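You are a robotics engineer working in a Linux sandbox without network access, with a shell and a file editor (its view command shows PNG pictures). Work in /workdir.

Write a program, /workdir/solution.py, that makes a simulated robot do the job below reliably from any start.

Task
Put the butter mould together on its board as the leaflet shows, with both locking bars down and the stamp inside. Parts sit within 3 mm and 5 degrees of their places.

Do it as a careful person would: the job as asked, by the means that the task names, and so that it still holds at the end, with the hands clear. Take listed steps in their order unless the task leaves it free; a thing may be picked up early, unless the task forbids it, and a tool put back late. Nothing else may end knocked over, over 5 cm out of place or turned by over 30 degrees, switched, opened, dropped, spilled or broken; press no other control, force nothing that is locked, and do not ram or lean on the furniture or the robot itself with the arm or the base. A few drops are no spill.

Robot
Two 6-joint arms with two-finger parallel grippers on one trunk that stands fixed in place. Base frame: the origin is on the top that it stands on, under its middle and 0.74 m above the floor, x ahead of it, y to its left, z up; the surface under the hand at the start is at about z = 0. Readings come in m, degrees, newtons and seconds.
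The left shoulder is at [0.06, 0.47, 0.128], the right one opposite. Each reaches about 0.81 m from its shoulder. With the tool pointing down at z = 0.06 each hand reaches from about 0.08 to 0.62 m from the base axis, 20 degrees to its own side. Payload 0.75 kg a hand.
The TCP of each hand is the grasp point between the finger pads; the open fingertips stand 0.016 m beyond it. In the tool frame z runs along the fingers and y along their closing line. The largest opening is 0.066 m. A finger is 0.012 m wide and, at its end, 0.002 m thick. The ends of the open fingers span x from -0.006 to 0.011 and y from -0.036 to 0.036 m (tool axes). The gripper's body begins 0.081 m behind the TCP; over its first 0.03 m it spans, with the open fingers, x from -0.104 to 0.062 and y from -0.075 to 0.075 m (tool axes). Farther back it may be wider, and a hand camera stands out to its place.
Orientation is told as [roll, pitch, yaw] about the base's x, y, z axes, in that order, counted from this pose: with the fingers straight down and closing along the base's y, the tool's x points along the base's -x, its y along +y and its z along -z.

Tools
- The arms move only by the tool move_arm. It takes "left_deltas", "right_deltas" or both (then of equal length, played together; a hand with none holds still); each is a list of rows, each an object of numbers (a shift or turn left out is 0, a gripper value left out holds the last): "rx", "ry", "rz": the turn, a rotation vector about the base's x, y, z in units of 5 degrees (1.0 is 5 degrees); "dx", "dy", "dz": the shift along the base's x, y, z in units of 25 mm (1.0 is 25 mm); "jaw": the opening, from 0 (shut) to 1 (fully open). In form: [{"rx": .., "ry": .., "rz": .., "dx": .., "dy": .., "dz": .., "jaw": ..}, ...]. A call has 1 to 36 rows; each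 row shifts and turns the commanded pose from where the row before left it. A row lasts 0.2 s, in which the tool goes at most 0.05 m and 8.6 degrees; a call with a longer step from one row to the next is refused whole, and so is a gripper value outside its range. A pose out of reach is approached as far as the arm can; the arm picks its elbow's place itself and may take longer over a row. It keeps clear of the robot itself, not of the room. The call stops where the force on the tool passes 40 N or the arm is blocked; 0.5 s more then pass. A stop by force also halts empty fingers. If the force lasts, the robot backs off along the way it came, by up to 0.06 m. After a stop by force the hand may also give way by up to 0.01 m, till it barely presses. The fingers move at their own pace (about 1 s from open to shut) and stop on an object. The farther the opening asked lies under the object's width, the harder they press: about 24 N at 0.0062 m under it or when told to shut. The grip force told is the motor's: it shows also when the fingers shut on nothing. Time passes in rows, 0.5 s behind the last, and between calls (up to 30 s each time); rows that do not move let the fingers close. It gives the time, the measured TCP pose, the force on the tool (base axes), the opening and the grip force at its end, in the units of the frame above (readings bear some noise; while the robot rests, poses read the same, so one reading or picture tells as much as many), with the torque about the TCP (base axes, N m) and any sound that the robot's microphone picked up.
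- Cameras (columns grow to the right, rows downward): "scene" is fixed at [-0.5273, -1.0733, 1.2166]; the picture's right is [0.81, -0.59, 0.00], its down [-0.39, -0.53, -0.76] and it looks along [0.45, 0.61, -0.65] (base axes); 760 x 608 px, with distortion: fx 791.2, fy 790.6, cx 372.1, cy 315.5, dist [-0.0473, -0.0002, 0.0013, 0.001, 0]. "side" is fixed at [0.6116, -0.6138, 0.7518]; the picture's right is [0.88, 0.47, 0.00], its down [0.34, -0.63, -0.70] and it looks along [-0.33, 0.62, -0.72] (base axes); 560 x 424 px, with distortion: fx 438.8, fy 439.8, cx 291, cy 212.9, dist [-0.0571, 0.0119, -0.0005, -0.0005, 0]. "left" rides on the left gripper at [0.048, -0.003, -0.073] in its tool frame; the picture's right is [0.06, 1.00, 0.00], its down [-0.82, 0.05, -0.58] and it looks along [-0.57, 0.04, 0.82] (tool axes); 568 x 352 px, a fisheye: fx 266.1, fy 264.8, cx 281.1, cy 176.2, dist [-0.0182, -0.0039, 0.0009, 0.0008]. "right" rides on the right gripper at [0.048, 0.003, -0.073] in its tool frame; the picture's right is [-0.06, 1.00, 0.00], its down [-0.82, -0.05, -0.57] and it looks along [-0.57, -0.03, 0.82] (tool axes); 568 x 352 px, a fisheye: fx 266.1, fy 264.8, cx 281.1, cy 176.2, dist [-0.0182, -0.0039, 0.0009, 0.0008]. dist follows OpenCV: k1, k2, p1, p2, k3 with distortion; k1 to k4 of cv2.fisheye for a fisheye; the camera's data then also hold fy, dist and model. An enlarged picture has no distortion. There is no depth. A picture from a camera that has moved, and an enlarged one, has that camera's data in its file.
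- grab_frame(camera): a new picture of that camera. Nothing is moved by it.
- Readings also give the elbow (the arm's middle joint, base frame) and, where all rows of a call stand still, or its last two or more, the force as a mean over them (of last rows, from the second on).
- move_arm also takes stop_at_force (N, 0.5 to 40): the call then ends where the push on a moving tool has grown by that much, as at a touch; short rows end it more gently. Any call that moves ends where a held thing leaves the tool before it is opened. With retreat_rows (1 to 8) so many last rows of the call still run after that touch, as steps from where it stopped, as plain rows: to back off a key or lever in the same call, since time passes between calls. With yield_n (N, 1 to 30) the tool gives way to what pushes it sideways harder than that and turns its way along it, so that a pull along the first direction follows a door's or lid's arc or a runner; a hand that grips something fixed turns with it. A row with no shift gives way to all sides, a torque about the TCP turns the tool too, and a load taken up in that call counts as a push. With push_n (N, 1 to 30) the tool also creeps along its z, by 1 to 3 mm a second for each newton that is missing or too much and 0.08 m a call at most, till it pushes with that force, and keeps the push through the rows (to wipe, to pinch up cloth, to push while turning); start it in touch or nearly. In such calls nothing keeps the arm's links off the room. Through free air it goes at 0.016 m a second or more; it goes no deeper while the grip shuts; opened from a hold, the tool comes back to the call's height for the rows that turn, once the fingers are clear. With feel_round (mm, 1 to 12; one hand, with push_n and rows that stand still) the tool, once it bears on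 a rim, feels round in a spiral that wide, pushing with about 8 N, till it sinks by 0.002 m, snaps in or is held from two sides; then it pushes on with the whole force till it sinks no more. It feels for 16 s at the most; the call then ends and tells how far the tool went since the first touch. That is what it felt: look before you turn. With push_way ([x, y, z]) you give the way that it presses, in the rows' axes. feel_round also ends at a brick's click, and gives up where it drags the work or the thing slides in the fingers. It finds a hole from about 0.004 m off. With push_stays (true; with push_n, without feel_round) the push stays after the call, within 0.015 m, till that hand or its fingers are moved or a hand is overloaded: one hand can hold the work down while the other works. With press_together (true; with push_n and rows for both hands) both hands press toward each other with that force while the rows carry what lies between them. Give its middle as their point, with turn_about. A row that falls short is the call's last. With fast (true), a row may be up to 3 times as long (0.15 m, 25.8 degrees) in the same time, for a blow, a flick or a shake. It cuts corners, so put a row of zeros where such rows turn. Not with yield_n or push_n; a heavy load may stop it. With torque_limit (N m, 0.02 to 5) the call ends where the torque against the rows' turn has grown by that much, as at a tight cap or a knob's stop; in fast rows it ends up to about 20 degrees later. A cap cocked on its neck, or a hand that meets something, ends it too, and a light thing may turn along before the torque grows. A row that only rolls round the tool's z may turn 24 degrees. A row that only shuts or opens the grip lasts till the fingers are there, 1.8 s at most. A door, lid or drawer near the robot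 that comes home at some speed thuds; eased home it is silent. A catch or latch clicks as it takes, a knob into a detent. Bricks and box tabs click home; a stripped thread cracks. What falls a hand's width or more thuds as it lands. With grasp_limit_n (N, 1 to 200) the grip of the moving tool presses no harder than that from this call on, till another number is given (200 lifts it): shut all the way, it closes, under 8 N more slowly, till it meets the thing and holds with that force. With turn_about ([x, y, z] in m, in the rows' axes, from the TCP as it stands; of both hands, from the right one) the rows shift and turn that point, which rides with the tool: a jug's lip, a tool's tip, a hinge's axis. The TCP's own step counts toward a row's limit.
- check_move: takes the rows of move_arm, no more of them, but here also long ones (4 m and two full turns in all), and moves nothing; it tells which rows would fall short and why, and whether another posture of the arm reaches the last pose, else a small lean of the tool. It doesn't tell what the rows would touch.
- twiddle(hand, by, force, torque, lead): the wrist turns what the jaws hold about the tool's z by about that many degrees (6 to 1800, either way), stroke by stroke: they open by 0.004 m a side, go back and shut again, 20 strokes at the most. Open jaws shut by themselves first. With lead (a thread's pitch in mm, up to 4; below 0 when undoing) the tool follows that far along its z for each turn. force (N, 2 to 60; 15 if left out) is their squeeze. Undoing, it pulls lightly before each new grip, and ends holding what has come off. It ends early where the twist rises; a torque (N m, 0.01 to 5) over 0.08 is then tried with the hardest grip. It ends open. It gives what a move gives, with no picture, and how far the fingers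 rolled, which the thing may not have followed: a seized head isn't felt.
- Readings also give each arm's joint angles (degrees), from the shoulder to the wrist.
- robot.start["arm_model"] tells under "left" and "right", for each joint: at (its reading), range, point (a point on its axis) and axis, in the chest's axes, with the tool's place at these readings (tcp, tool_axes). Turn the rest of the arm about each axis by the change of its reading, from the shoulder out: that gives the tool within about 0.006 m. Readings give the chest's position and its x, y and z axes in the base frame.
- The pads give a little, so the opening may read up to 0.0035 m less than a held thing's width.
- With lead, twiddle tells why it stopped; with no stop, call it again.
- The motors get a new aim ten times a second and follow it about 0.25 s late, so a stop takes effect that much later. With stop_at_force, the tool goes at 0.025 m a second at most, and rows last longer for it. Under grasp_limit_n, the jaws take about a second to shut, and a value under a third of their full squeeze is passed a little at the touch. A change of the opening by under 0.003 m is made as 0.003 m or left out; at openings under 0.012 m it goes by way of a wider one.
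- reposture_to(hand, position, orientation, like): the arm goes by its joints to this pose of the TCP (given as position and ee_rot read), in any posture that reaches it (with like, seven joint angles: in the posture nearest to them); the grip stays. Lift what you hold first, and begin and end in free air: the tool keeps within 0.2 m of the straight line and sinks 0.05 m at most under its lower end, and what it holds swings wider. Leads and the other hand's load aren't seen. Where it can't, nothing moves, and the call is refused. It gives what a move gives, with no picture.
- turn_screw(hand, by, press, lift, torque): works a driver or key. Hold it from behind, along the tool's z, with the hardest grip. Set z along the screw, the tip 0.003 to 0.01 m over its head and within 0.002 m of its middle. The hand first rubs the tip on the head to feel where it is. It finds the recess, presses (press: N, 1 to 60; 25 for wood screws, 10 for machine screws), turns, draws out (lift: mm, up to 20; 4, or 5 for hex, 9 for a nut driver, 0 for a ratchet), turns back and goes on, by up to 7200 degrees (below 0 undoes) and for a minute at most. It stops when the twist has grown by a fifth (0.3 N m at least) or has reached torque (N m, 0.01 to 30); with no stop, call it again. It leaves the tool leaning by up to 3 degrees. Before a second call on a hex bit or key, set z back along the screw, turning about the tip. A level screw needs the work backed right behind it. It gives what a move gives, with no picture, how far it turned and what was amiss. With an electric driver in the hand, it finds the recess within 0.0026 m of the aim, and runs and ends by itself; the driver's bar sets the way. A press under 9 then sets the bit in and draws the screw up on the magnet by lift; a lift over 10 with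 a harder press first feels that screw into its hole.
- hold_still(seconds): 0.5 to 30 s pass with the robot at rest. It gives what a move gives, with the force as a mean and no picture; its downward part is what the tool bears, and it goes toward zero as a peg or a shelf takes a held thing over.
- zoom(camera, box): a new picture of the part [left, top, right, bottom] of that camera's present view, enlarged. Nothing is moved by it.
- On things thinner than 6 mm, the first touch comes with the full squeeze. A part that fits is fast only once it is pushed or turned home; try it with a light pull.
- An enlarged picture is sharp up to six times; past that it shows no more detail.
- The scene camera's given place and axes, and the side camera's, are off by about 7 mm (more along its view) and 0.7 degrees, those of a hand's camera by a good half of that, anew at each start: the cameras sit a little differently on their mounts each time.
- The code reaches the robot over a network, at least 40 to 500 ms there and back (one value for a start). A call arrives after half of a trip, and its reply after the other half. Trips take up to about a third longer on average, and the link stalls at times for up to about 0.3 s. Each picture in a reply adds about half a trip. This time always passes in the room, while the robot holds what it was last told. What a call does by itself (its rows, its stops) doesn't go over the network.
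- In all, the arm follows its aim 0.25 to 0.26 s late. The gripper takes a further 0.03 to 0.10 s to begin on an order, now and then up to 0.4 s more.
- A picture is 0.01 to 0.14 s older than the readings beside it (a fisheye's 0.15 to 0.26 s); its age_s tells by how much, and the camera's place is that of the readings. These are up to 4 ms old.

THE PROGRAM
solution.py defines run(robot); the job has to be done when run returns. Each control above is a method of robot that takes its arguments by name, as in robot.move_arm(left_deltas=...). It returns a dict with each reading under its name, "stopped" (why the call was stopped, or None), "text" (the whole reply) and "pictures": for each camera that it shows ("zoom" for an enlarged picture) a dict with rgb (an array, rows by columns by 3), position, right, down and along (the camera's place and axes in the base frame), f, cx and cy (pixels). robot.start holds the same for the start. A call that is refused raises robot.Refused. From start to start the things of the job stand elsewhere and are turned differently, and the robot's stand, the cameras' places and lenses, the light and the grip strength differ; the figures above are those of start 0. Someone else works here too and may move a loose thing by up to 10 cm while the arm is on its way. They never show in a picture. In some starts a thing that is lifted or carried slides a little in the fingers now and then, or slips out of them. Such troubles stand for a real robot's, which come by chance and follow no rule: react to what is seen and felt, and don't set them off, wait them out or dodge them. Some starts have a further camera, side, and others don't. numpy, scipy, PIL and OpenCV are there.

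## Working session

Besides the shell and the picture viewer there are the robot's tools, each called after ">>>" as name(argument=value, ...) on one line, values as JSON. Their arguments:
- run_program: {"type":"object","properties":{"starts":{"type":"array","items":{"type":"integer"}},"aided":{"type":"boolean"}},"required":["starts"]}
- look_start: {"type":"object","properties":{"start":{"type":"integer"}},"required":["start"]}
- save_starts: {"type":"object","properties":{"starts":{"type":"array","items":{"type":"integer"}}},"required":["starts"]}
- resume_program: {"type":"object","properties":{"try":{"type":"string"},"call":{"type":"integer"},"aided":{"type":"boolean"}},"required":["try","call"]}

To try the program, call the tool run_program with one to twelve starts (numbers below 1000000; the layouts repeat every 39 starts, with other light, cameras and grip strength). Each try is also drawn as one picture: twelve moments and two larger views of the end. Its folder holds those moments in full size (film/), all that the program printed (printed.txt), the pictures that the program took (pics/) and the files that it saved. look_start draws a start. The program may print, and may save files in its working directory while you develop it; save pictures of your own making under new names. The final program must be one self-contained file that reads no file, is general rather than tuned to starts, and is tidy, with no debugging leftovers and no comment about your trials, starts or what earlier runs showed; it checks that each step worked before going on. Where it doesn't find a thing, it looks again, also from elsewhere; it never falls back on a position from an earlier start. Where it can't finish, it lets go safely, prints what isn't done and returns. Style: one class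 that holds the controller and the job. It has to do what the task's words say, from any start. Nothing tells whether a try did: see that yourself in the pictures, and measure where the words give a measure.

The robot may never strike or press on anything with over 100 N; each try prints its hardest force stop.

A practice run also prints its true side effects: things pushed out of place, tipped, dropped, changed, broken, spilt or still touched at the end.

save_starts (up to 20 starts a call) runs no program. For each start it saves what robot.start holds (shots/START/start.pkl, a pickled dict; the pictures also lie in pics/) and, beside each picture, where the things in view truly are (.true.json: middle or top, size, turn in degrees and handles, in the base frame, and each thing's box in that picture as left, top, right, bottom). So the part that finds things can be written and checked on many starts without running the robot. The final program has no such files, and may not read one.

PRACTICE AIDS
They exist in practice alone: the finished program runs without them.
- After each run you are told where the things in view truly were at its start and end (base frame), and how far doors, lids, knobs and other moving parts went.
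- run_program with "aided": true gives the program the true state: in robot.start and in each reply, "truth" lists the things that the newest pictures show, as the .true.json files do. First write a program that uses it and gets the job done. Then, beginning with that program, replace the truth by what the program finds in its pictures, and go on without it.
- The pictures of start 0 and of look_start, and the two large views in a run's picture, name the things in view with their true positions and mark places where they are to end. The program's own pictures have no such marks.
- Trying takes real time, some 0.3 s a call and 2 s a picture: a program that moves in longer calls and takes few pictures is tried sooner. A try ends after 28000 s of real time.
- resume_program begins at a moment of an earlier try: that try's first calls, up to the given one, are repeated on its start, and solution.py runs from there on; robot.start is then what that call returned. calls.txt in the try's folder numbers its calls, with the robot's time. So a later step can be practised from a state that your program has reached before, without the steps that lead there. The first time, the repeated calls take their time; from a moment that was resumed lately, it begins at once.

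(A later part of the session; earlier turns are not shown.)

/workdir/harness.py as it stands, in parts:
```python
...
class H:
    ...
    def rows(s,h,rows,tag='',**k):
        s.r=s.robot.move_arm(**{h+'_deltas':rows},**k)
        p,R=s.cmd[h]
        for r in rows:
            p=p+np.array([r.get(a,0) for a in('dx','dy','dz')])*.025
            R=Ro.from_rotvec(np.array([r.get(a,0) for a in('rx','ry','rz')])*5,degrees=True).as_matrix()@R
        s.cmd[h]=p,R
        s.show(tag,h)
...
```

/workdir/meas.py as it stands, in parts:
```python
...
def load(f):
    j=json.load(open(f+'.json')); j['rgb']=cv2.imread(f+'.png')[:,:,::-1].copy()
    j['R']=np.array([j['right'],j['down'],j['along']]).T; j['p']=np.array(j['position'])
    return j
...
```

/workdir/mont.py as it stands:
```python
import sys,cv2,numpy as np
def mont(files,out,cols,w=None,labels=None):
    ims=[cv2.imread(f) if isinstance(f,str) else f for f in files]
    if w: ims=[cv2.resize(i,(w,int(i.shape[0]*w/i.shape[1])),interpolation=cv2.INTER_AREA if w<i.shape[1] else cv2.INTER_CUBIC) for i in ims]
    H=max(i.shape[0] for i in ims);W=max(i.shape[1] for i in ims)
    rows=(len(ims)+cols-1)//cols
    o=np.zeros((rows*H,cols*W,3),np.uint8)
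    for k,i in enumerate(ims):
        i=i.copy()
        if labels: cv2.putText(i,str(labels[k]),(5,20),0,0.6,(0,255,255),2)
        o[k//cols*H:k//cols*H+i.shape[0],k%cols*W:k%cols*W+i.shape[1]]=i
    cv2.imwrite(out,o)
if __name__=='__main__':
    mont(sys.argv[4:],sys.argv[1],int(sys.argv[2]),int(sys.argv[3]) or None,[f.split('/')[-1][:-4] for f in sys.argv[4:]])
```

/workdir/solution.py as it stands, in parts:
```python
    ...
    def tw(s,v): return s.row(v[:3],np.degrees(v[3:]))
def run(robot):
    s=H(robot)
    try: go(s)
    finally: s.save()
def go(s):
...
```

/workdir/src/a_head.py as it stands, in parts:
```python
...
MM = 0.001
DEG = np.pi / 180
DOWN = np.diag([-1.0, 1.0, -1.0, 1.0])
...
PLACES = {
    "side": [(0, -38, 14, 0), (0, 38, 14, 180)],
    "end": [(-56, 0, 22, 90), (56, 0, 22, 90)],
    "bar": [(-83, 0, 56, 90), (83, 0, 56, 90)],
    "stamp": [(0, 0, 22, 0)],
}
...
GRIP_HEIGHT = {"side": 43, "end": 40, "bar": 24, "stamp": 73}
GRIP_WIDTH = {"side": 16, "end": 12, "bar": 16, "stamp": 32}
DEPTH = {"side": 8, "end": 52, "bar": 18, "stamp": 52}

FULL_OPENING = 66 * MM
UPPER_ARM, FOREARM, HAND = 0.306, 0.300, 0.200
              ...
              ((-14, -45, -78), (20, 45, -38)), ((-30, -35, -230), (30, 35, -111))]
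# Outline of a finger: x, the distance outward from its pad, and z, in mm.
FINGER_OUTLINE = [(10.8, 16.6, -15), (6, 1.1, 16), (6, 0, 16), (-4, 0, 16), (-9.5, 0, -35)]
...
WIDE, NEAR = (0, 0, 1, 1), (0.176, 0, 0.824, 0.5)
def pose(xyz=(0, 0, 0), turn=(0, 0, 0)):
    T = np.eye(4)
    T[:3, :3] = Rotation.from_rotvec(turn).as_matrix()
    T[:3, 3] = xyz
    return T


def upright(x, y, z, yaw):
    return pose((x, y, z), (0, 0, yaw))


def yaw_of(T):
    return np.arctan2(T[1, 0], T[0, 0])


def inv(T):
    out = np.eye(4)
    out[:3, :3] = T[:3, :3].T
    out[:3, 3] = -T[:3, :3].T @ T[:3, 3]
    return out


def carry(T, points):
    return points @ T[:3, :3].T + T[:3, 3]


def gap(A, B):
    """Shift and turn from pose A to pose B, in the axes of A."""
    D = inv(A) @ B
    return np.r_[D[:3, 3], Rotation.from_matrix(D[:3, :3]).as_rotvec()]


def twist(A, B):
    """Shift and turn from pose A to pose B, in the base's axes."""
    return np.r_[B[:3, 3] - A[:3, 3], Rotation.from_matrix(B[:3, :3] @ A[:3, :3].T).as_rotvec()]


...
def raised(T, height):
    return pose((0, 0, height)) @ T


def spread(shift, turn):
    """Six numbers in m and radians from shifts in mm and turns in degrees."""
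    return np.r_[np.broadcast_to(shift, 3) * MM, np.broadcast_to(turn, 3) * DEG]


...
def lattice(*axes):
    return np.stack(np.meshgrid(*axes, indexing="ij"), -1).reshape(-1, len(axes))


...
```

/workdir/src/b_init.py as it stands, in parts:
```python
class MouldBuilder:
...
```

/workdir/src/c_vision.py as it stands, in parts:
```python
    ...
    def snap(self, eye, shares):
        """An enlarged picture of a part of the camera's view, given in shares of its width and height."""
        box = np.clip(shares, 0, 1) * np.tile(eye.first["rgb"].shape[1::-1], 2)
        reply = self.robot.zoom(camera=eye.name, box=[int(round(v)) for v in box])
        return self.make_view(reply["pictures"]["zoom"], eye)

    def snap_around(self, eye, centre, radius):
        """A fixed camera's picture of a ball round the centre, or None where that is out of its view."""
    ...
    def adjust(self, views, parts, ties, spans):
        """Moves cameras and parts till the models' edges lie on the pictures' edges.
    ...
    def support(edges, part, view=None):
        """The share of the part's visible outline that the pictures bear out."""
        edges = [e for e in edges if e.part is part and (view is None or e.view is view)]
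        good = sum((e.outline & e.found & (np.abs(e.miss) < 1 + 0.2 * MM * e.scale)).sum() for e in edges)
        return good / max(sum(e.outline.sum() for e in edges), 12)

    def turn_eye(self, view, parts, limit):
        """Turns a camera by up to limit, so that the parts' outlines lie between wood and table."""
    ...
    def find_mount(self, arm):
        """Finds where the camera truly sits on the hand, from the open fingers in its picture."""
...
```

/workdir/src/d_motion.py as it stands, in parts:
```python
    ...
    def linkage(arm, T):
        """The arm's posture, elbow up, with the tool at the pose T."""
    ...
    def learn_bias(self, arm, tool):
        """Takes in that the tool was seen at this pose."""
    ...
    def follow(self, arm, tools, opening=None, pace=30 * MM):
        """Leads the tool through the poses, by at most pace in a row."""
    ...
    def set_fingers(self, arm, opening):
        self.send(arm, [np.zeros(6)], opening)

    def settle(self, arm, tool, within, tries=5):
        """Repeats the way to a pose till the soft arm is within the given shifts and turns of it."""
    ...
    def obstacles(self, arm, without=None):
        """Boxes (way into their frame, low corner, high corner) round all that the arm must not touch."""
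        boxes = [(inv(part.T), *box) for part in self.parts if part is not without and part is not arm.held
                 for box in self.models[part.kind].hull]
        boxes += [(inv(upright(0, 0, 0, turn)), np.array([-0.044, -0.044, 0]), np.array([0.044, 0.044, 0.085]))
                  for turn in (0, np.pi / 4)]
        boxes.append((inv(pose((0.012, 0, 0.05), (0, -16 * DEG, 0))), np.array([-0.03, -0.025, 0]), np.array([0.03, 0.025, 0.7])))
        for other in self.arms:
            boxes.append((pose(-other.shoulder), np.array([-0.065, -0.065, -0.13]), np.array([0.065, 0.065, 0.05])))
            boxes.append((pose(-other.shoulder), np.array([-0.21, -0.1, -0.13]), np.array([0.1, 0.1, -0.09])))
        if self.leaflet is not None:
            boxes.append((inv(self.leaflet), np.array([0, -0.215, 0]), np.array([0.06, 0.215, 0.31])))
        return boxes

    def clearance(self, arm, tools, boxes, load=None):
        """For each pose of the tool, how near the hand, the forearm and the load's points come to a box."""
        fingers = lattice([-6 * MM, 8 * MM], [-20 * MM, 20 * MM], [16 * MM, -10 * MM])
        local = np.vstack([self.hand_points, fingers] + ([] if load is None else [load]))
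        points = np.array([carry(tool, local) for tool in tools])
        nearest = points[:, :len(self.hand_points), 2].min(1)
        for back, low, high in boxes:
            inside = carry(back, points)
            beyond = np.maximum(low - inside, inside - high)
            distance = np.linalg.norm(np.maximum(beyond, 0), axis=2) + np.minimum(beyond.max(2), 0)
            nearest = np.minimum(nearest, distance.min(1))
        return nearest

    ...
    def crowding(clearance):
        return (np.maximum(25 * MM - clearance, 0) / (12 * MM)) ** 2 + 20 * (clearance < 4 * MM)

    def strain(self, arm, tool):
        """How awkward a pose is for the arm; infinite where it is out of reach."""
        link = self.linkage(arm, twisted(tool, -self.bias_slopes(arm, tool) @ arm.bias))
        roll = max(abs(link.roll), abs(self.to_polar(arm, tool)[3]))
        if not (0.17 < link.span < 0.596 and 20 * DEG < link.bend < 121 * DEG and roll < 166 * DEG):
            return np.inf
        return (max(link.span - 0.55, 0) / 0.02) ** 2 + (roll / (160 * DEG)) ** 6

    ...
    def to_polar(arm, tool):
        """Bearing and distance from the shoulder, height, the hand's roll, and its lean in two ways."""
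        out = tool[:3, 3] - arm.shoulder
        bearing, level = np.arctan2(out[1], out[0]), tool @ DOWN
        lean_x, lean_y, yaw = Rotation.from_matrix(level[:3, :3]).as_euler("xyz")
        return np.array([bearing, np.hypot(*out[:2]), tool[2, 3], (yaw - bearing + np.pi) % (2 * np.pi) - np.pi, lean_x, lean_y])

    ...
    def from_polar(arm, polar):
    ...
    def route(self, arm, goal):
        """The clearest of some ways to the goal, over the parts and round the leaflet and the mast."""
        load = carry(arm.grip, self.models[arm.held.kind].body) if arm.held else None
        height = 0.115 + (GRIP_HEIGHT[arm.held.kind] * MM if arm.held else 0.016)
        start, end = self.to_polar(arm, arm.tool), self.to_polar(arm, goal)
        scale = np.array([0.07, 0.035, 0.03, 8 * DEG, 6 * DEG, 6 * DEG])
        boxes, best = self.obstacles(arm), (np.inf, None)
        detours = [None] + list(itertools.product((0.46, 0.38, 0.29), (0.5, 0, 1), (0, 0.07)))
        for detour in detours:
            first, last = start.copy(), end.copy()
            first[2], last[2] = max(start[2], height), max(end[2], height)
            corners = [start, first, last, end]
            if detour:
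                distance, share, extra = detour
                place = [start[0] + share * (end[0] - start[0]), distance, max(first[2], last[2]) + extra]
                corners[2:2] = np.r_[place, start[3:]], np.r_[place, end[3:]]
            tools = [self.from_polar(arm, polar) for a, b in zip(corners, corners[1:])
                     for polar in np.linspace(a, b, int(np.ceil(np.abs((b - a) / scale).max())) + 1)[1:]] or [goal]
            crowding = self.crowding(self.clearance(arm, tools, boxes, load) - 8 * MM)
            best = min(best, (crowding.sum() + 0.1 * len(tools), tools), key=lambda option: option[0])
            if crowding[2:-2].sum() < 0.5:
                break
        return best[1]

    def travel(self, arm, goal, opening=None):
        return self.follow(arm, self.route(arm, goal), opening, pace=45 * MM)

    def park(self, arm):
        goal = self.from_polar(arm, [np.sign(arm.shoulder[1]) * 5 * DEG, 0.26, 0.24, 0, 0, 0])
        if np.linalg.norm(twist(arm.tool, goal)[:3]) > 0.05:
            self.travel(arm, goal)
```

```bash
cd /workdir/src && python3 - <<'E'
s=open('d_motion.py').read()
s=s.replace('''            boxes.append((inv(self.leaflet), np.array([0, -0.215, 0]), np.array([0.06, 0.215, 0.31])))
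''','''            front = self.leaflet @ pose(turn=(0, LEAFLET_LEAN, 0))
            boxes.append((inv(front), np.array([0, -0.215, 0]), np.array([0.06, 0.215, 0.31])))
            boxes.append((inv(self.leaflet), np.array([0.15, -0.215, 0]), np.array([0.2, 0.215, 0.265])))
''')
s=s.replace('''    def clearance(self, arm, tools, boxes, load=None):
        """For each pose of the tool, how near the hand, the forearm and the load's points come to a box."""
        fingers = lattice([-6 * MM, 8 * MM], [-20 * MM, 20 * MM], [16 * MM, -10 * MM])
        local = np.vstack([self.hand_points, fingers] + ([] if load is None else [load]))
''','''    def clearance(self, tools, boxes, load=None):
        """For each pose of the tool, how near the hand's body or the load's points come to a box."""
        local = self.hand_points if load is None else np.r_[self.hand_points, load]
''')
s=s.replace("load = carry(arm.grip, self.models[arm.held.kind].body) if arm.held else None","load = carry(arm.grip, self.models[arm.held.kind].body) if arm.held else FINGER_POINTS")
s=s.replace("self.clearance(arm, tools, boxes, load)","self.clearance(tools, boxes, load)")
open('d_motion.py','w').write(s)
s=open('a_head.py').read()
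s=s.replace('''FULL_OPENING = 66''','''LEAFLET_LEAN = 30 * DEG

FULL_OPENING = 66''')
s=s.replace('''# Outline of a finger''','''FINGER_POINTS = np.array([(x, s * y, z) for x in (-6, 8) for s in (-1, 1) for y, z in ((15, 16), (28, -12))]) * MM
# Outline of a finger''')
open('a_head.py','w').write(s)
E
cat > e_look.py <<'E'
    # ---- Looking ----

    def place_pose(self, kind, index):
        x, y, z, turn = PLACES[kind][index]
        return upright(x * MM, y * MM, z * MM, turn * DEG)

    def tie(self, part):
        """What is known of a part's pose before a look: it is held, set in the mould, or stands on the table."""
        for arm in self.arms:
            if arm.held is part:
                slide = gap(np.eye(4), arm.grip @ inv(arm.square_grip))
                expected = pose(slide[:3] * [1, 0, 1], slide[3:] * [0, 1, 0]) @ arm.square_grip
                doubt = spread(2, 2) if part.kind == "stamp" else spread((2, 0.4, 2), (0.4, 2, 0.5))
                return part, arm.eye, inv(arm.mount) @ expected, doubt
        if part.seat is not None:
            return part, self.board, part.seat, spread((0.6, 0.6, 0.2), (0.6, 0.1, 0.4))
        return part, None, upright(*part.T[:2, 3], 0, yaw_of(part.T)), spread((1, 1, 0.05), (0.05, 0.05, 0.7))

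    def look(self, arm, centre, zooms=(NEAR,), fixed=False):
        """Fits the hand's camera, and the parts near the centre, to new pictures. Gives the matched edges."""
        views = [self.snap(arm.eye, shares) for shares in zooms]
        doubt = spread(8, 3)
        if arm.last_look is not None:
            way = twist(arm.last_look, arm.read)
            way = min(np.linalg.norm(way[:3]) + 0.1 * np.linalg.norm(way[3:]), 0.4)
            doubt = spread(0.5 + 10 * way, 0.15 + 2.5 * way)
        parts = [part for part in self.parts if np.hypot(*(part.T[:2, 3] - centre[:2])) < 0.25
                 or part is arm.held or part is self.board]
        ties = [(arm.eye, None, arm.eye.T, doubt)] + [self.tie(part) for part in parts]
        if doubt[3] > 0.5 * DEG:
            self.turn_eye(views[0], [part for part in parts if part is not arm.held], 3 * doubt[3])
            if arm.held:
                arm.held.T = arm.eye.T @ inv(arm.mount) @ arm.grip
        edges = self.adjust(views, parts, ties, (14, 10, 7, 5, 3, 2) if doubt[3] > 0.5 * DEG else (7, 5, 3, 2))
        if fixed:
            others = [view for view in (self.snap_around(eye, centre, 0.16) for eye in self.fixed) if view]
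            ties += [(view.eye, None, view.eye.T, view.eye.doubt) for view in others]
            edges = self.adjust(views + others, parts, ties, (8, 5, 4, 3, 2, 2))
        if arm.held:
            arm.grip = arm.mount @ inv(arm.eye.T) @ arm.held.T
        self.learn_bias(arm, arm.eye.T @ inv(arm.mount))
        return edges

E
cat > g_job.py <<'E'
    # ---- Planning ----

    @staticmethod
    def grips(kind):
        """The poses of the tool on a part, each with a cost for its tilt and its shift off the middle."""
        turns = range(0, 360, 30 if kind == "stamp" else 180)
        shifts = {"side": (0, -25, 25), "bar": (0, -10, 10)}.get(kind, (0,))
        return [((tilt / 12) ** 2 + 2 * bool(shift),
                 upright(shift * MM, 0, GRIP_HEIGHT[kind] * MM, turn * DEG) @ pose(turn=(0, tilt * DEG, 0)) @ DOWN)
                for turn in turns for tilt in (0, -8, 8, -16, 16, -24, 24, -32, 32) for shift in shifts]

    def stance(self, arm, tool, lift, boxes, load=None):
        """The cost of coming straight down on a pose from lift above it."""
        tools = [tool, raised(tool, lift)]
        cost = max(self.strain(arm, tool) for tool in tools)
        return cost if np.isinf(cost) else cost + self.crowding(self.clearance(tools, boxes, load).min())

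    def pick_options(self, part, T):
        """The ways (cost, arm, grip) to take a part that stands at the pose T."""
        options = []
        for arm in self.arms:
            boxes = self.obstacles(arm, without=part)
            options += [(cost + self.stance(arm, T @ grip, 0.03, boxes, FINGER_POINTS), arm, grip)
                        for cost, grip in self.grips(part.kind)]
        return sorted((option for option in options if option[0] < 40), key=lambda option: option[0])

    def best_move(self, part, options, goals, lift):
        """The cheapest (cost, arm, grip, goal) that brings the part from one of the options to one of the goals."""
        best = (np.inf, None, None, None)
        boxes = self.obstacles(self.arms[0], without=part)
        for cost, arm, grip in options:
            for goal in goals:
                if cost < best[0]:
                    total = cost + self.stance(arm, goal @ grip, lift, boxes)
                    best = min(best, (total, arm, grip, goal), key=lambda option: option[0])
        return best

    def seats(self, kind, index):
        """The poses on the board in which a part fills the place: only a side has one way round."""
        seat = self.place_pose(kind, index)
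        return [seat] if kind == "side" else [seat, seat @ upright(0, 0, 0, np.pi)]

E
cat > dev_exp1.py <<'E'
    def job(self):
        for arm in self.arms:
            self.find_mount(arm); self.P('mount',arm.name,np.round(arm.mount[:3,3]*1000,1))
        for arm in self.arms:
            self.look(arm,self.board.T[:3,3],(WIDE,))
        self.park(self.arms[1])
        for kind,index in (('side',0),('side',1)):
            opts=[(self.best_move(p,self.pick_options(p,p.T),[self.board.T@s for s in self.seats(kind,index)],DEPTH[kind]*MM+.012),p) for p in self.parts if p.kind==kind and p.seat is None]
            (cost,arm,grip,goal),part=min(opts,key=lambda o:o[0][0])
            seat=inv(self.board.T)@goal
            self.P('plan',cost,arm.name,fmt(gap(np.eye(4),grip@DOWN)))
            w=GRIP_WIDTH[kind]*MM
            self.travel(arm,raised(part.T@grip,.07),w+.03)
            self.look(arm,part.T[:3,3],(WIDE,NEAR))
            self.settle(arm,raised(part.T@grip,.045),spread((2,2,4),1))
            self.look(arm,part.T[:3,3])
            self.set_fingers(arm,w+.014)
            self.settle(arm,part.T@grip,spread((1,1,2),.8))
            self.look(arm,part.T[:3,3])
            self.P('grip err',fmt(gap(part.T@grip,arm.tool)))
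            self.set_fingers(arm,0)
            self.P('opening',arm.opening)
            arm.held=part; arm.grip=inv(arm.tool)@part.T; arm.square_grip=inv(grip)
            self.follow(arm,[raised(arm.tool,.05)],pace=.015)
            self.look(arm,part.T[:3,3],(NEAR,WIDE))
            self.look(arm,part.T[:3,3],(NEAR,WIDE),True)
            g=lambda T:self.board.T@seat@T@inv(arm.grip)
            self.travel(arm,g(pose((0,0,.04))))
            self.look(arm,goal[:3,3],(NEAR,WIDE))
            self.settle(arm,g(pose((0,0,.024))),spread((1,1,2),.6))
            self.look(arm,goal[:3,3],(NEAR,WIDE))
            self.P('hand only',fmt(gap(self.board.T@seat,part.T)))
            self.look(arm,goal[:3,3],(NEAR,WIDE),True)
            self.P('with fixed',fmt(gap(self.board.T@seat,part.T)))
            for k in range(18):
                e=gap(self.board.T@seat,part.T)
                self.follow(arm,[g(pose((0,0,e[2]-.002)))])
                self.P('step',fmt(gap(self.board.T@seat,part.T)),'lag',fmt(twist(arm.read,arm.aim)),arm.force)
                if k%6==5:
                    self.look(arm,goal[:3,3],(NEAR,WIDE),True); self.P('look',fmt(gap(self.board.T@seat,part.T)))
            self.send(arm,[np.r_[0,0,.008,0,0,0]])
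            self.P('unload',fmt(gap(self.board.T@seat,part.T)),'lag',fmt(twist(arm.read,arm.aim)),arm.force)
            self.set_fingers(arm,w+.01)
            arm.held=None; part.seat=seat
            self.follow(arm,[raised(arm.tool,.06)],pace=.015)
            self.look(arm,goal[:3,3],(NEAR,WIDE),True); self.P('final',fmt(gap(self.board.T@seat,part.T)))
E
cat > dev.py <<'E'

import time, pickle, os, traceback
KIND={'mould board':'board','grooved mould side':'side','mould end':'end','notched locking bar':'bar','butter stamp':'stamp'}
def fmt(g): return '[%6.2f %6.2f %6.2f |%6.2f %6.2f %6.2f]'%(*(g[:3]/MM),*(g[3:]/DEG))
def true_things(start):
    import json,glob
    th={}
    for f in glob.glob(f'/workdir/shots/{start%39}/pics/*.true.json'):
        for t in json.load(open(f))['things']: th[(t['name'],tuple(t['centre']))]=t
    return list(th.values())
def true_parts(things):
    return [SimpleNamespace(kind=KIND[t['name']],seat=None,T=upright(*t['centre'][:2],0,(t['yaw']+(90 if KIND[t['name']] in('end','bar') else 0))*DEG)) for t in things if t['name'] in KIND]
def true_leaflet(things):
    for t in things:
        if 'leaflet' in t['name']: return upright(*t['centre'][:2],0,(t['yaw']+90)*DEG)@pose((-.0965,0,0))
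def overlay(view,edges):
    im=(255*(view.rgb[:,:,::-1]/255)**.7).astype('u1'); s=1.5
    im=cv2.resize(im,None,fx=s,fy=s,interpolation=cv2.INTER_CUBIC)
    for e in edges:
        if e.view is view:
            for uv,o,f,fr in zip(e.uv,e.miss,e.found,e.free):
                c=(0,0,255) if not f else (0,255,255) if abs(o)>1 else (255,255,0) if fr else (0,255,0)
                cv2.circle(im,tuple(np.round(((uv+.5)*s-.5)*8).astype(int)),7,c,-1,cv2.LINE_AA,3)
    return im
class Spy:
    def __init__(s,robot): s.r=robot; s.start=robot.start; s.n=0; s.Refused=robot.Refused; s.last=robot.start; s.wall=0
    def __getattr__(s,k):
        def f(**a):
            s.n+=1; t=time.time(); r=getattr(s.r,k)(**a); s.wall+=time.time()-t
            if 't' in r and 'left_position' in r: s.last=r
            return r
        return f
class Dev(MouldBuilder):
    def __init__(self,robot):
        self.t0=time.time(); self.nlook=0; os.makedirs('o',exist_ok=True)
        super().__init__(Spy(robot))
    def P(self,*a):
        open('out.txt','a').write('%4d %4.0f '%(self.robot.n,time.time()-self.t0)+' '.join(('%.3f'%x if isinstance(x,float) else str(x)) for x in a)+'\n')
    def cheat(self):
        th=true_things(int(os.getcwd().split('start')[-1].split('_')[0]))
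        self.parts=true_parts(th); self.board=[p for p in self.parts if p.kind=='board'][0]; self.leaflet=true_leaflet(th)
    def look(self,arm,centre,*a,**k):
        before=arm.tool; grip=arm.grip; state=pickle.dumps((self.parts,self.board,self.arms,self.fixed)) if KEEP else None
        edges=super().look(arm,centre,*a,**k)
        views=list({id(e.view):e.view for e in edges}.values()); parts=list({id(e.part):e.part for e in edges}.values())
        self.P('  look',arm.name[0],len(views),'d',fmt(twist(before,arm.tool)),'grip '+fmt(gap(grip,arm.grip)) if arm.held else '',' '.join('%s%s%.2f'%(p.kind[:2],'*' if p is arm.held else '',self.support(edges,p)) for p in parts))
        if views:
            ims=[overlay(v,edges) for v in views]; h=max(i.shape[0] for i in ims)
            cv2.imwrite('o/%04d.jpg'%self.robot.n,np.hstack([np.pad(i,((0,h-i.shape[0]),(0,0),(0,0))) for i in ims]),[1,88])
        if KEEP: open('o/%04d.pkl'%self.robot.n,'wb').write(state)
        return edges
    def send(self,arm,moves,opening=None,**o):
        ok=super().send(arm,moves,opening,**o)
        if not ok: self.P('  STOPPED',self.robot.last['stopped'])
        if VERBOSE: self.P('  send',arm.name[0],len(moves),fmt(np.sum(moves,0)),'lag',fmt(twist(arm.read,arm.aim)),arm.force,arm.opening)
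        return ok
#EXP
KEEP=False
VERBOSE=False
def run(robot):
    d=Dev(robot)
    try:
        if CHEAT: d.cheat()
        d.job()
    except Exception:
        d.P(traceback.format_exc()); print(traceback.format_exc()[-600:])
    d.P('END sim',d.robot.last['t'],'robot wall',d.robot.wall)
E
cat > ../build.py <<'E'
import sys,glob,os
os.chdir('/workdir/src')
core=''.join(open(f).read() for f in sorted(glob.glob('[a-h]_*.py')))
a=sys.argv[1:]
if a and a[0]=='final':
    out=core+'\ndef run(robot):\n    MouldBuilder(robot).job()\n'
else:
    exp=[x for x in a if x.endswith('.py')]
    out=core+open('dev.py').read().replace('#EXP',open(exp[0]).read() if exp else '')+'CHEAT=%s\n'%('cheat' in a)+''.join(x+'\n' for x in a if '=' in x)
compile(out,'solution.py','exec')
open('/workdir/'+('lib.py' if 'lib' in a else 'solution.py'),'w').write(out)
E
cd .. && python3 build.py dev_exp1.py cheat VERBOSE=True && python3 build.py lib && cat > t9.py <<'E'
from lib import *
from mont import mont
L,truth,start=pickle.load(open('runs/006_start31/log.pkl','rb'))
class R:
    Refused=Exception
    def zoom(s,camera,box): return {'pictures':{'zoom':L[1 if camera=='left' else 32]['pic']}}
r=R();r.start=start
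m=MouldBuilder(r)
for arm in m.arms:
    p=arm.mount[:3,3].copy();t=time.time();m.find_mount(arm);print((arm.mount[:3,3]-p)*1000,time.time()-t)
    l=m.linkage(arm,arm.read);print(l.span,l.bend/DEG,l.roll/DEG,l.elbow,start[arm.name+'_joint angles'],start[arm.name+'_elbow'],m.to_polar(arm,arm.read),fmt(twist(arm.read,m.from_polar(arm,m.to_polar(arm,arm.read)))))
for s in range(39):
    st=pickle.load(open(f'shots/{s}/start.pkl','rb'));r.start=st;m=MouldBuilder(r)
    th=true_things(s);m.parts=true_parts(th);m.board=[p for p in m.parts if p.kind=='board'][0];m.leaflet=true_leaflet(th)
    out=[];t=time.time()
    for kind in PLACES:
        for index in range(len(PLACES[kind])):
            opts=[(m.best_move(p,m.pick_options(p,p.T),[m.board.T@x for x in m.seats(kind,index)],DEPTH[kind]*MM+.012),p) for p in m.parts if p.kind==kind and p.seat is None]
            if not opts: out.append('none');continue
            (cost,arm,grip,goal),part=min(opts,key=lambda o:o[0][0])
            out.append('%5.1f%s%3.0f'%(cost,arm.name[0],np.arccos(-grip[2,2])/DEG) if arm else '  inf    ')
            part.seat=m.seats(kind,index)[0];part.T=m.board.T@part.seat
    print('%2d'%s,' |'.join(out),'%.1fs'%(time.time()-t))
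E
python3 t9.py
```

```text
[ 1.15 -7.2  -5.85] 0.22094082832336426
0.48525127035712357 108.13639726896287 35.94313654463161 [0.05701267 0.47232019 0.4337746 ] [36.0, -11.9, 0.0, 84.9, 0.0, 108.1, 35.8] [0.0569, 0.4721, 0.434] [-0.62903324  0.27924923  0.3222      0.62728791  0.01047198  0.01396263] [  0.00   0.00   0.00 |  0.00   0.00   0.00]
[-3.5   1.55  1.15] 0.13420391082763672
0.43552300379565434 85.58929978579452 0.22626021722469233 [ 0.10012423 -0.46988461  0.43118432] [0.2, -3.7, 0.0, 99.3, -0.1, 85.6, -0.2] [0.1, -0.47, 0.4307] [ 0.00179479  0.33430054  0.2019      0.00518652 -0.00174533  0.02094395] [  0.00   0.00   0.00 | -0.00   0.00  -0.00]
 0   0.0l  0 |  0.0l  0 |  3.7r 16 |  0.0r  0 |  6.5r 24 |  0.0r  0 |  0.4l  8 1.2s
 1   1.5l  8 |  0.2l  0 |  0.0r  0 |  0.0r  0 |  0.0r  0 |  0.0r  0 |  0.6l  8 1.1s
 2   2.4l 16 |  0.0l  0 |  0.5r  8 |  3.2r 16 |  0.4r  8 |  4.0r 16 |  1.2l  8 1.2s
 3   0.3l  0 |  0.0l  0 |  0.0r  0 |  0.1r  0 |  0.9r  8 |  0.5r  8 |  0.1l  0 1.0s
 4   0.0l  0 |  0.5l  8 |  0.0r  0 |  0.0r  0 |  0.3r  0 |  0.0r  0 |  1.0l  8 1.1s
 5   1.1r  8 |  0.4l  0 |  0.0r  0 |  inf     |  0.0r  0 |  inf     |  2.6l 16 1.2s
 6   0.0l  0 |  inf     |  9.1r 24 |  0.0r  0 |  inf     |  0.0r  0 |  0.0l  0 1.0s
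 7   0.0l  0 |  0.8l  8 |  4.9l 16 |  0.0r  0 |  4.4l 24 |  0.0r  0 |  0.0l  0 1.1s
 8   0.3l  0 |  0.6l  8 |  0.6r  8 |  0.0r  0 |  2.0r  8 |  0.0r  0 |  2.2r 16 0.9s
 9   1.1l  8 |  0.7l  8 |  0.0r  0 |  0.0r  0 |  0.0r  0 |  0.0r  0 |  1.9l 16 1.0s
10   4.0l 16 |  0.5l  8 |  0.0r  0 |  7.8r 24 |  0.2r  0 | 12.3r 32 |  2.8l 16 1.1s
11   0.0l  0 |  0.0l  0 |  inf     |  0.1r  0 |  9.0l 24 |  0.0r  0 |  0.0l  0 1.0s
12   0.0l  0 |  0.1l  0 |  0.3r  0 |  0.5r  8 |  0.1r  0 |  1.3l  8 |  0.0l  0 0.9s
13   0.1l  0 |  0.0l  0 |  1.8r  8 |  0.5r  8 |  1.8r 16 |  3.2r  8 |  0.0l  0 1.0s
14   0.0l  0 |  0.0l  0 |  1.1r  0 |  0.0r  0 |  0.0r  0 |  0.4r  0 |  0.0l  0 0.9s
15   0.0l  0 |  0.0l  0 |  1.1r  8 |  0.0r  0 |  1.8r 16 |  0.0r  0 |  0.0l  0 0.9s
16   0.0l  0 |  0.0l  0 |  inf     |  inf     |  0.0l  0 |  inf     |  0.0l  0 1.0s
17   0.0l  0 |  0.1l  0 |  0.1r  0 |  0.5r  0 |  0.0r  0 |  3.0l 16 |  0.0l  0 0.8s
18   0.5l  0 |  0.0l  0 |  0.0r  0 |  0.1r  0 |  0.2r  0 |  inf     |  0.4l  8 0.9s
19   2.9l 16 |  0.0l  0 |  0.0r  0 |  0.9r  8 |  0.0r  0 |  1.6r  8 |  1.0l  8 1.0s
20   0.0l  0 |  0.1l  0 |  3.5l  8 |  2.7r  8 |  inf     |  0.4r  0 |  0.0l  0 1.0s
21   0.7l  0 |  0.1l  0 |  0.2r  0 |  1.6r  0 |  0.0r  0 |  0.0r  0 |  0.5l  8 1.1s
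22   0.0l  0 |  0.0l  0 |  9.5r 24 |  0.3r  0 |  inf     |  0.0r  0 |  0.1l  0 1.1s
23   3.3r 16 |  inf     |  0.0r  0 |  0.0r  0 |  0.0r  0 |  1.0r  0 |  7.7l 32 1.1s
24   0.0l  0 |  0.0l  0 |  0.0r  0 |  4.5r  8 |  0.0r  0 |  0.7l  8 |  0.0l  0 1.0s
25   0.0l  0 |  0.1l  0 |  0.0r  0 |  0.0r  0 |  0.0r  0 |  0.0r  0 |  0.0l  0 1.0s
26   0.0l  0 |  0.0l  0 |  0.0r  0 |  0.0r  0 |  0.9r  0 |  0.0r  0 |  0.4l  8 1.0s
27   0.1l  0 |  0.0l  0 |  0.0r  0 |  0.2r  0 |  0.0r  0 |  2.2l  8 |  0.0l  0 1.0s
28   0.0l  0 |  0.0l  0 | 10.8r 32 |  2.1r 16 | 12.3r 32 |  0.8r  8 |  0.0l  0 1.0s
29   0.1l  0 |  0.7l  0 |  0.3r  0 |  0.0r  0 |  0.4r  8 |  0.0r  0 |  1.8l 16 0.8s
30   0.0r  0 |  0.9l  8 |  0.0r  0 |  0.0r  0 |  0.0r  0 |  0.0r  0 |  1.5l  8 0.9s
31   0.0l  0 |  0.1l  0 |  0.5l  0 |  6.0r 24 |  3.0l 16 |  3.3r 16 |  0.0l  0 1.0s
32   3.4l 16 |  0.3l  0 |  0.0r  0 |  0.0r  0 |  0.8r  8 |  6.3r  0 |  1.6l  8 0.9s
33   0.0l  0 |  0.2l  0 |  0.5r  8 |  2.1r 16 |  0.4r  8 |  1.8r 16 |  0.0l  0 0.9s
34   0.4r  8 |  5.0l 16 |  0.0l  0 |  0.0l  0 |  0.0l  0 |  2.3l 16 |  2.8r 16 0.9s
35   0.0l  0 |  0.6l  8 |  0.7r  8 |  0.1r  0 |  2.3r  8 |  0.6r  0 |  0.4l  8 1.0s
36   0.0l  0 |  0.9l  8 |  0.0r  0 |  0.8r  8 |  0.0r  0 |  2.8r  8 |  1.9l 16 0.8s
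37   0.1l  0 |  0.3l  0 |  0.5r  8 |  1.5r  8 |  0.0l  0 |  1.8r  8 |  0.0l  0 0.9s
38   0.0l  0 |  0.1l  0 |  0.4r  0 |  inf     |  0.0r  0 |  inf     |  0.1l  0 0.9s
```

>>> run_program(starts=[0], aided=true)

```text
start 0: the program ran to its end; ended at 98 s after 142 calls; force stops 0; side effects: none; picture: runs/009_start0/film.png
truly, at the start (base frame, m): mould board middle [0.281, 0.003, 0.011], turned -81.0 degrees; grooved mould side middle [0.234, 0.324, 0.03], turned 56.0 degrees; mould end middle [0.151, -0.191, 0.026], turned -87.0 degrees; notched locking bar middle [0.222, -0.381, 0.014], turned 51.0 degrees; grooved mould side middle [0.34, 0.3, 0.03], turned 87.0 degrees; mould end middle [0.284, -0.203, 0.026], turned -119.0 degrees; notched locking bar middle [0.402, -0.209, 0.014], turned -163.0 degrees; butter stamp middle [0.501, 0.357, 0.042], turned 171.0 degrees; mould leaflet middle [0.602, 0.041, 0.133], turned -85.0 degrees
truly, at the end (base frame, m): mould board middle [0.28, 0.005, 0.011], turned -81.0 degrees; grooved mould side middle [0.242, -0.001, 0.044], turned -81.0 degrees; mould end middle [0.151, -0.191, 0.026], turned -87.0 degrees; notched locking bar middle [0.222, -0.381, 0.014], turned 51.0 degrees; grooved mould side middle [0.317, 0.01, 0.044], turned 99.0 degrees; mould end middle [0.284, -0.203, 0.026], turned -119.0 degrees; notched locking bar middle [0.402, -0.209, 0.014], turned -163.0 degrees; butter stamp middle [0.501, 0.357, 0.042], turned 171.0 degrees; mould leaflet middle [0.602, 0.041, 0.133], turned -85.0 degrees
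```

```bash
cd /workdir && grep -v "  send" runs/009_start0/out.txt | cut -c1-200; ls runs/009_start0/o
```

```text
   1    1 mount left [ 43.2  -5.6 -73.8]
   2    2 mount right [ 47.3   4.9 -79.9]
   3    3   look l 1 d [  3.85   1.47  -5.16 |  2.24  -1.58   0.50]  bo1.00 en1.00 ba1.00
   4    3   look r 1 d [ -0.25   1.56  -2.95 | -1.16  -1.22  -0.84]  bo1.00 en1.00 en1.00 ba0.99
   5    6 plan 0.047 left [  0.00   0.00  43.00 |  0.00   0.00   0.00]
   8    9   look l 2 d [  1.72   0.41  -0.75 | -0.17  -0.28  -0.32]  bo1.00 si1.00 si0.96
  10   11   look l 1 d [ -0.09  -0.09   0.43 |  0.09  -0.13  -0.03]  si1.00 si1.00
  14   14   look l 1 d [  0.02   0.06  -0.29 | -0.01   0.03  -0.01]  si1.00 si1.00
  14   14 grip err [ -0.27   0.20  -0.17 | -0.12   0.23   0.24]
  15   15 opening 0.015
  18   18   look l 2 d [ -0.15   0.15  -0.09 |  0.10   0.16   0.02] grip [  0.21   1.22  -0.03 |  0.03  -0.06  -0.44] si*1.00 si0.99
  22   21   look l 4 d [  0.01  -0.05   0.30 |  0.01  -0.02   0.02] grip [ -0.01  -0.12   0.01 | -0.13   0.01   0.00] si*0.65 si0.68 bo1.00
  25   32   look l 2 d [ -2.07   2.42   1.58 |  0.93   0.09   0.07] grip [  0.04   0.07   0.04 |  0.17  -0.03  -0.04] bo0.87 si*0.97 en0.00 en1.00
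  32   38   look l 2 d [ -0.18  -0.05  -0.36 | -0.18   0.16  -0.01] grip [  0.01   0.02  -0.03 |  0.05  -0.03   0.02] bo0.85 si*0.97 en0.00 en0.97
  32   38 hand only [  0.83   1.32  25.91 |  0.32  -0.58  -0.07]
  36   41   look l 4 d [  0.04  -0.06   0.11 | -0.00   0.02   0.04] grip [ -0.03  -0.11   0.05 | -0.11   0.06   0.01] bo0.64 si*0.69 en0.24 en0.80
  36   41 with fixed [  0.83   1.20  26.08 |  0.20  -0.52  -0.03]
  37   42 step [  0.32  -0.64  26.54 | -0.20  -0.42  -0.03] lag [ -2.49  -3.57  11.25 | -1.15  -1.76  -0.13] [-0.3 -1.2 -1.6]
  38   43 step [ -0.64  -0.63  26.68 | -0.09  -0.22  -0.02] lag [ -1.81  -4.29   9.08 | -0.91  -1.81  -0.13] [ 0.3 -1.  -2.1]
  39   44 step [ -0.42  -0.48  26.69 |  0.00  -0.22  -0.11] lag [ -1.24  -4.81   7.05 | -0.69  -1.77  -0.02] [ 0.1 -0.4 -1.5]
  40   45 step [ -0.85   0.35  29.13 |  0.21  -0.02  -0.09] lag [ -1.27  -5.73   2.64 | -0.70  -1.56   0.07] [-1.2  3.5 -2.7]
  41   45 step [  0.53   0.74  28.52 |  0.31  -0.32  -0.10] lag [ -1.82  -5.53   1.26 | -0.42  -1.21   0.16] [-0.6  1.5 -0.8]
  42   46 step [  0.44  -0.52  25.60 |  0.01  -0.03  -0.00] lag [ -1.36  -5.04   2.17 | -0.40  -1.20   0.16] [-1.6  2.6 -1.5]
  46   49   look l 4 d [  0.03   0.10  -0.93 |  0.04  -0.01   0.04] grip [ -0.05  -0.11  -0.07 | -0.13   0.04  -0.01] bo0.55 si*0.77 en0.21 en0.80
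  46   49 look [  0.03  -0.50  24.59 | -0.10   0.04   0.07]
  47   50 step [  1.95  -0.46  23.84 | -0.09  -0.36   0.15] lag [ -1.23  -3.33   0.86 | -0.03  -1.24   0.01] [ 0.2  0.5 -0.3]
  48   51 step [  1.61  -0.63  21.75 | -0.10  -0.36   0.13] lag [ -0.89  -1.92   0.90 |  0.34  -1.28  -0.14] [ 0.1 -1.2  0.4]
  49   52 step [ -1.10  -0.29  20.73 | -0.10   0.34   0.16] lag [ -0.53  -2.73  -0.05 |  0.02  -1.44  -0.29] [-0.8  1.6 -0.8]
  50   53 step [  0.75   0.80  19.92 |  0.20  -0.06   0.04] lag [ -1.27  -2.14  -1.23 |  0.04  -1.24  -0.31] [ 0.2 -1.3 -0.3]
  51   54 step [ -0.54   0.94  16.24 |  0.19   0.04   0.01] lag [ -1.99  -2.76   0.49 | -0.03  -1.06  -0.34] [ 0.4 -0.8 -0.3]
  52   55 step [ -0.64  -1.47  14.49 | -0.32   0.14  -0.10] lag [ -0.69  -3.10   0.21 | -0.12  -1.39  -0.23] [-0.9  1.1 -0.8]
  56   58   look l 4 d [  0.12  -0.16   0.72 | -0.03  -0.04   0.02] grip [  0.04  -0.09   0.05 | -0.08  -0.04  -0.03] bo0.64 si*0.68 en0.28 en0.82
  56   58 look [ -0.22  -1.43  15.27 | -0.37   0.09  -0.14]
  57   59 step [  0.84  -0.26  12.08 | -0.08  -0.21  -0.17] lag [ -0.61  -2.38   1.37 |  0.11  -1.42  -0.07] [ 0.7 -0.8 -1.7]
  58   60 step [  0.28  -0.61   9.98 | -0.08  -0.21  -0.19] lag [ -0.09  -2.18   1.44 |  0.33  -1.46   0.11] [ 0.4 -0.9 -1.3]
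  59   61 step [ -0.56   1.12   9.06 |  0.33  -0.02   0.01] lag [ -0.86  -2.89   0.41 |  0.31  -1.14   0.08] [-0.4  0.3 -0.5]
  60   61 step [ -1.90   0.89   6.89 |  0.23   0.38   0.12] lag [ -1.32  -4.61   0.65 | -0.10  -0.98  -0.03] [-2.1  2.8  1. ]
  61   62 step [  0.72  -0.60   4.69 | -0.18  -0.02   0.09] lag [ -0.96  -3.83   0.82 | -0.06  -1.15  -0.10] [-0.9  0.9 -0.7]
  62   64 step [  0.49  -0.57   2.37 | -0.28  -0.13   0.17] lag [ -0.68  -3.37   1.09 |  0.11  -1.41  -0.27] [ 0.6 -1.4 -0.7]
  66   67   look l 4 d [ -0.07   0.03   0.21 |  0.03   0.03   0.02] grip [  0.00   0.30  -0.07 |  0.33  -0.02  -0.07] bo0.68 si*0.75 en0.27 en0.81
  66   67 look [  0.32  -0.24   2.51 |  0.02  -0.12   0.07]
  67   68 unload [ -2.69  -0.78   3.86 | -0.18   0.59   0.10] lag [  0.12  -5.77   7.79 | -0.55  -1.72  -0.28] [-0.3  1.9 -2.8]
  73   73   look l 4 d [  0.16   0.34  -0.45 |  0.03  -0.15  -0.11]  bo0.96 si0.93 en0.68 en0.92
  73   73 final [ -0.36  -0.21   0.11 |  0.14  -0.03   0.01]
  73   73 plan 0.004 left [  0.00   0.00  43.00 |  0.00   0.00 180.00]
  76   77   look l 2 d [  3.82  -0.62  -0.76 |  0.40  -0.46   0.31]  bo0.67 si1.00 st1.00
  79   79   look l 1 d [  0.62   0.22   0.13 |  0.08  -0.00   0.28]  bo0.80 si1.00 st0.92
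  83   83   look l 1 d [ -0.13  -0.05   0.04 |  0.04   0.04  -0.07]  bo0.94 si1.00
  83   83 grip err [ -0.30  -0.45   0.47 | -0.03  -0.18  -0.26]
  84   84 opening 0.015
  87   87   look l 2 d [ -0.26   0.41  -0.31 | -0.05   0.07  -0.18] grip [ -0.14   0.40   0.15 |  0.00   0.34  -0.01] bo0.85 si*0.95 st1.00
  91   91   look l 4 d [ -0.42  -0.14   0.32 | -0.00  -0.04  -0.17] grip [  0.02  -0.15   0.00 | -0.15  -0.05   0.03] bo0.93 si*0.95 st1.00
  94   97   look l 2 d [ -4.55   0.12   0.41 | -0.33   0.52  -0.22] grip [ -0.06   0.13  -4.78 |  0.19  -0.28  -0.14] bo0.53 si0.68 si*0.96 en0.25 ba1.00
 101  104   look l 2 d [ -0.13   0.10   0.00 |  0.03   0.12  -0.01] grip [  0.15   0.02   0.02 |  0.01   0.10  -0.05] bo0.84 si0.75 si*0.97 ba1.00
 101  104 hand only [  0.19  -1.64  23.15 | -0.05   0.13   0.28]
 105  108   look l 4 d [ -0.09  -0.25  -0.04 | -0.05  -0.07  -0.00] grip [  0.01  -0.12  -0.01 | -0.12  -0.01   0.05] bo0.93 si0.82 si*0.94 ba0.99 en1.00
 105  108 with fixed [  0.10  -1.13  23.10 | -0.25   0.18   0.18]
 106  110 step [  1.22  -0.02  22.79 |  0.05  -0.02   0.18] lag [ -0.30  -4.94  12.55 | -1.32  -2.00  -0.04] [ 0.5  0.1 -1.9]
 107  111 step [  1.02  -0.18  22.99 | -0.05   0.08   0.18] lag [ -0.28  -6.04  10.35 | -1.26  -1.95  -0.21] [-0.6  1.2 -1.3]
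 108  112 step [  0.03  -0.26  23.56 | -0.05   0.28   0.17] lag [ -0.46  -6.33   7.76 | -1.00  -1.86  -0.38] [-2.2  2.7 -2.4]
 109  113 step [ -1.90  -0.89  23.94 | -0.25   0.68   0.16] lag [ -1.34  -5.12   5.33 | -0.37  -1.51  -0.57] [-0.1  0.3 -0.4]
 110  114 step [ -0.43   0.10  24.06 | -0.05   0.28   0.08] lag [ -1.23  -4.91   3.19 | -0.12  -1.42  -0.66] [-2.3  2.9 -0.9]
 111  115 step [  0.93   0.54  21.51 |  0.15  -0.32   0.09] lag [ -0.71  -5.50   3.77 | -0.42  -1.62  -0.75] [-1.3  4.4 -0.2]
 115  118   look l 4 d [  0.36   0.27   0.36 |  0.14  -0.11   0.05] grip [ -0.02  -0.03  -0.01 | -0.05  -0.00   0.02] bo0.91 si0.83 si*0.91 ba0.99 en0.92
 115  118 look [  1.24  -0.24  21.86 | -0.03  -0.46   0.11]
 116  120 step [ -2.29  -1.43  21.80 | -0.31   0.32  -0.42] lag [ -2.16  -3.70   1.82 | -0.14  -1.26  -0.31] [ 0.4 -1.2 -0.5]
 117  121 step [ -1.54  -0.83  21.21 | -0.21   0.12  -0.42] lag [ -3.01  -2.40   0.42 | -0.04  -1.02   0.11] [ 0.  -1.1 -0.1]
 118  122 step [  0.49   2.55  16.27 |  0.49  -0.17  -0.26] lag [ -0.85  -2.40   3.32 | -0.12  -1.52   0.36] [ 0.9 -1.7 -1.2]
 119  123 step [ -0.16   1.86  14.06 |  0.39   0.04  -0.08] lag [  0.65  -2.03   3.48 | -0.02  -1.90   0.45] [ 0.7 -1.2 -0.3]
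 120  124 step [  0.33  -0.44  13.93 | -0.12  -0.06   0.12] lag [  0.37  -2.37   1.63 | -0.09  -1.80   0.33] [ 0.3 -0.5 -0.6]
 121  125 step [ -0.60  -0.91  13.82 | -0.22   0.14   0.12] lag [ -0.41  -2.02  -0.25 |  0.01  -1.57   0.22] [-0.5 -1.1  0.5]
 125  130   look l 4 d [ -0.07   0.04  -0.21 |  0.08  -0.06   0.03] grip [ -0.13   0.06  -0.26 |  0.06  -0.02  -0.02] bo0.92 si0.85 si*0.94 ba0.99 en0.92
 125  130 look [ -0.56  -0.53  13.35 | -0.23   0.05   0.17]
 126  131 step [ -0.03  -0.29  11.36 | -0.23  -0.04   0.25] lag [ -0.50  -1.98  -0.23 | -0.08  -1.36  -0.03] [ 0.1 -1.2 -0.1]
 127  132 step [  0.51  -0.03   8.58 | -0.23  -0.14   0.23] lag [ -0.27  -2.36   0.60 | -0.27  -1.17  -0.28] [ 0.8 -1.  -0.2]
 128  133 step [ -0.56   1.20   6.99 |  0.09   0.25  -0.10] lag [  0.79  -1.85   0.15 | -0.01  -1.22  -0.18] [ 0.1 -1.1 -0.5]
 129  134 step [  0.53   0.28   4.71 |  0.10   0.15  -0.12] lag [  1.06  -2.45   0.41 |  0.16  -1.28  -0.08] [ 0.  -0.9 -0.2]
 130  135 step [ -0.18  -0.01   4.40 | -0.00   0.35  -0.13] lag [  1.05  -2.57  -1.32 |  0.50  -1.22   0.04] [ 0.   0.3 -0.8]
 131  136 step [  1.05   0.14   1.14 |  0.20  -0.25  -0.12] lag [  1.15  -3.38  -0.06 |  0.29  -1.44   0.15] [-1.   0.7 -0.5]
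 135  140   look l 4 d [ -0.07  -0.11   0.32 | -0.07   0.02  -0.06] grip [  0.12  -0.07   0.26 | -0.07   0.02  -0.00] bo0.95 si0.89 si*0.97 en0.93 ba0.99
 135  140 look [  0.47  -0.03   1.73 |  0.17  -0.16  -0.23]
 136  142 unload [  2.61   0.25   3.79 |  0.26  -0.76  -0.19] lag [  1.65  -4.98   5.94 | -0.28  -1.64   0.14] [-1.   1.9 -3.5]
 142  148   look l 4 d [  0.30  -0.55  -0.34 |  0.14   0.19   0.03]  bo0.99 si0.81 si0.95 en0.97 ba0.97
 142  148 final [ -0.65  -0.23   0.16 | -0.39  -0.01  -0.09]
 142  148 END sim 96.800 robot wall 139.984
0003.jpg
0004.jpg
0008.jpg
0010.jpg
0014.jpg
0018.jpg
0022.jpg
0025.jpg
0032.jpg
0036.jpg
0046.jpg
0056.jpg
0066.jpg
0073.jpg
0076.jpg
0079.jpg
0083.jpg
0087.jpg
0091.jpg
0094.jpg
0101.jpg
0105.jpg
0115.jpg
0125.jpg
0135.jpg
0142.jpg
```

```bash
cd /workdir && cat > vs.py <<'E'
import sys,cv2,numpy as np,glob
d=sorted(glob.glob('runs/%s*'%sys.argv[1]))[-1]
ims=[]
for n in sys.argv[2:]:
    i=cv2.imread(d+'/o/%04d.jpg'%int(n));cv2.putText(i,n,(5,25),0,0.9,(0,255,255),2);ims.append(i)
W=max(i.shape[1] for i in ims);rows=[];cur=[]
W=max(W,1700)
for i in ims:
    if sum(c.shape[1] for c in cur)+i.shape[1]>W+10: rows.append(cur);cur=[]
    cur.append(i)
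rows.append(cur)
o=[]
for r in rows:
    h=max(i.shape[0] for i in r);x=np.hstack([np.pad(i,((0,h-i.shape[0]),(0,0),(0,0))) for i in r]);o.append(np.pad(x,((0,0),(0,W+10-x.shape[1]),(0,0))))
o=np.vstack(o);s=min(1,2000/o.shape[1],1600/o.shape[0])
cv2.imwrite('m.png',cv2.resize(o,None,fx=s,fy=s,interpolation=cv2.INTER_AREA))
E
python3 vs.py 009 22 36 125
```

```text
(no output)
```

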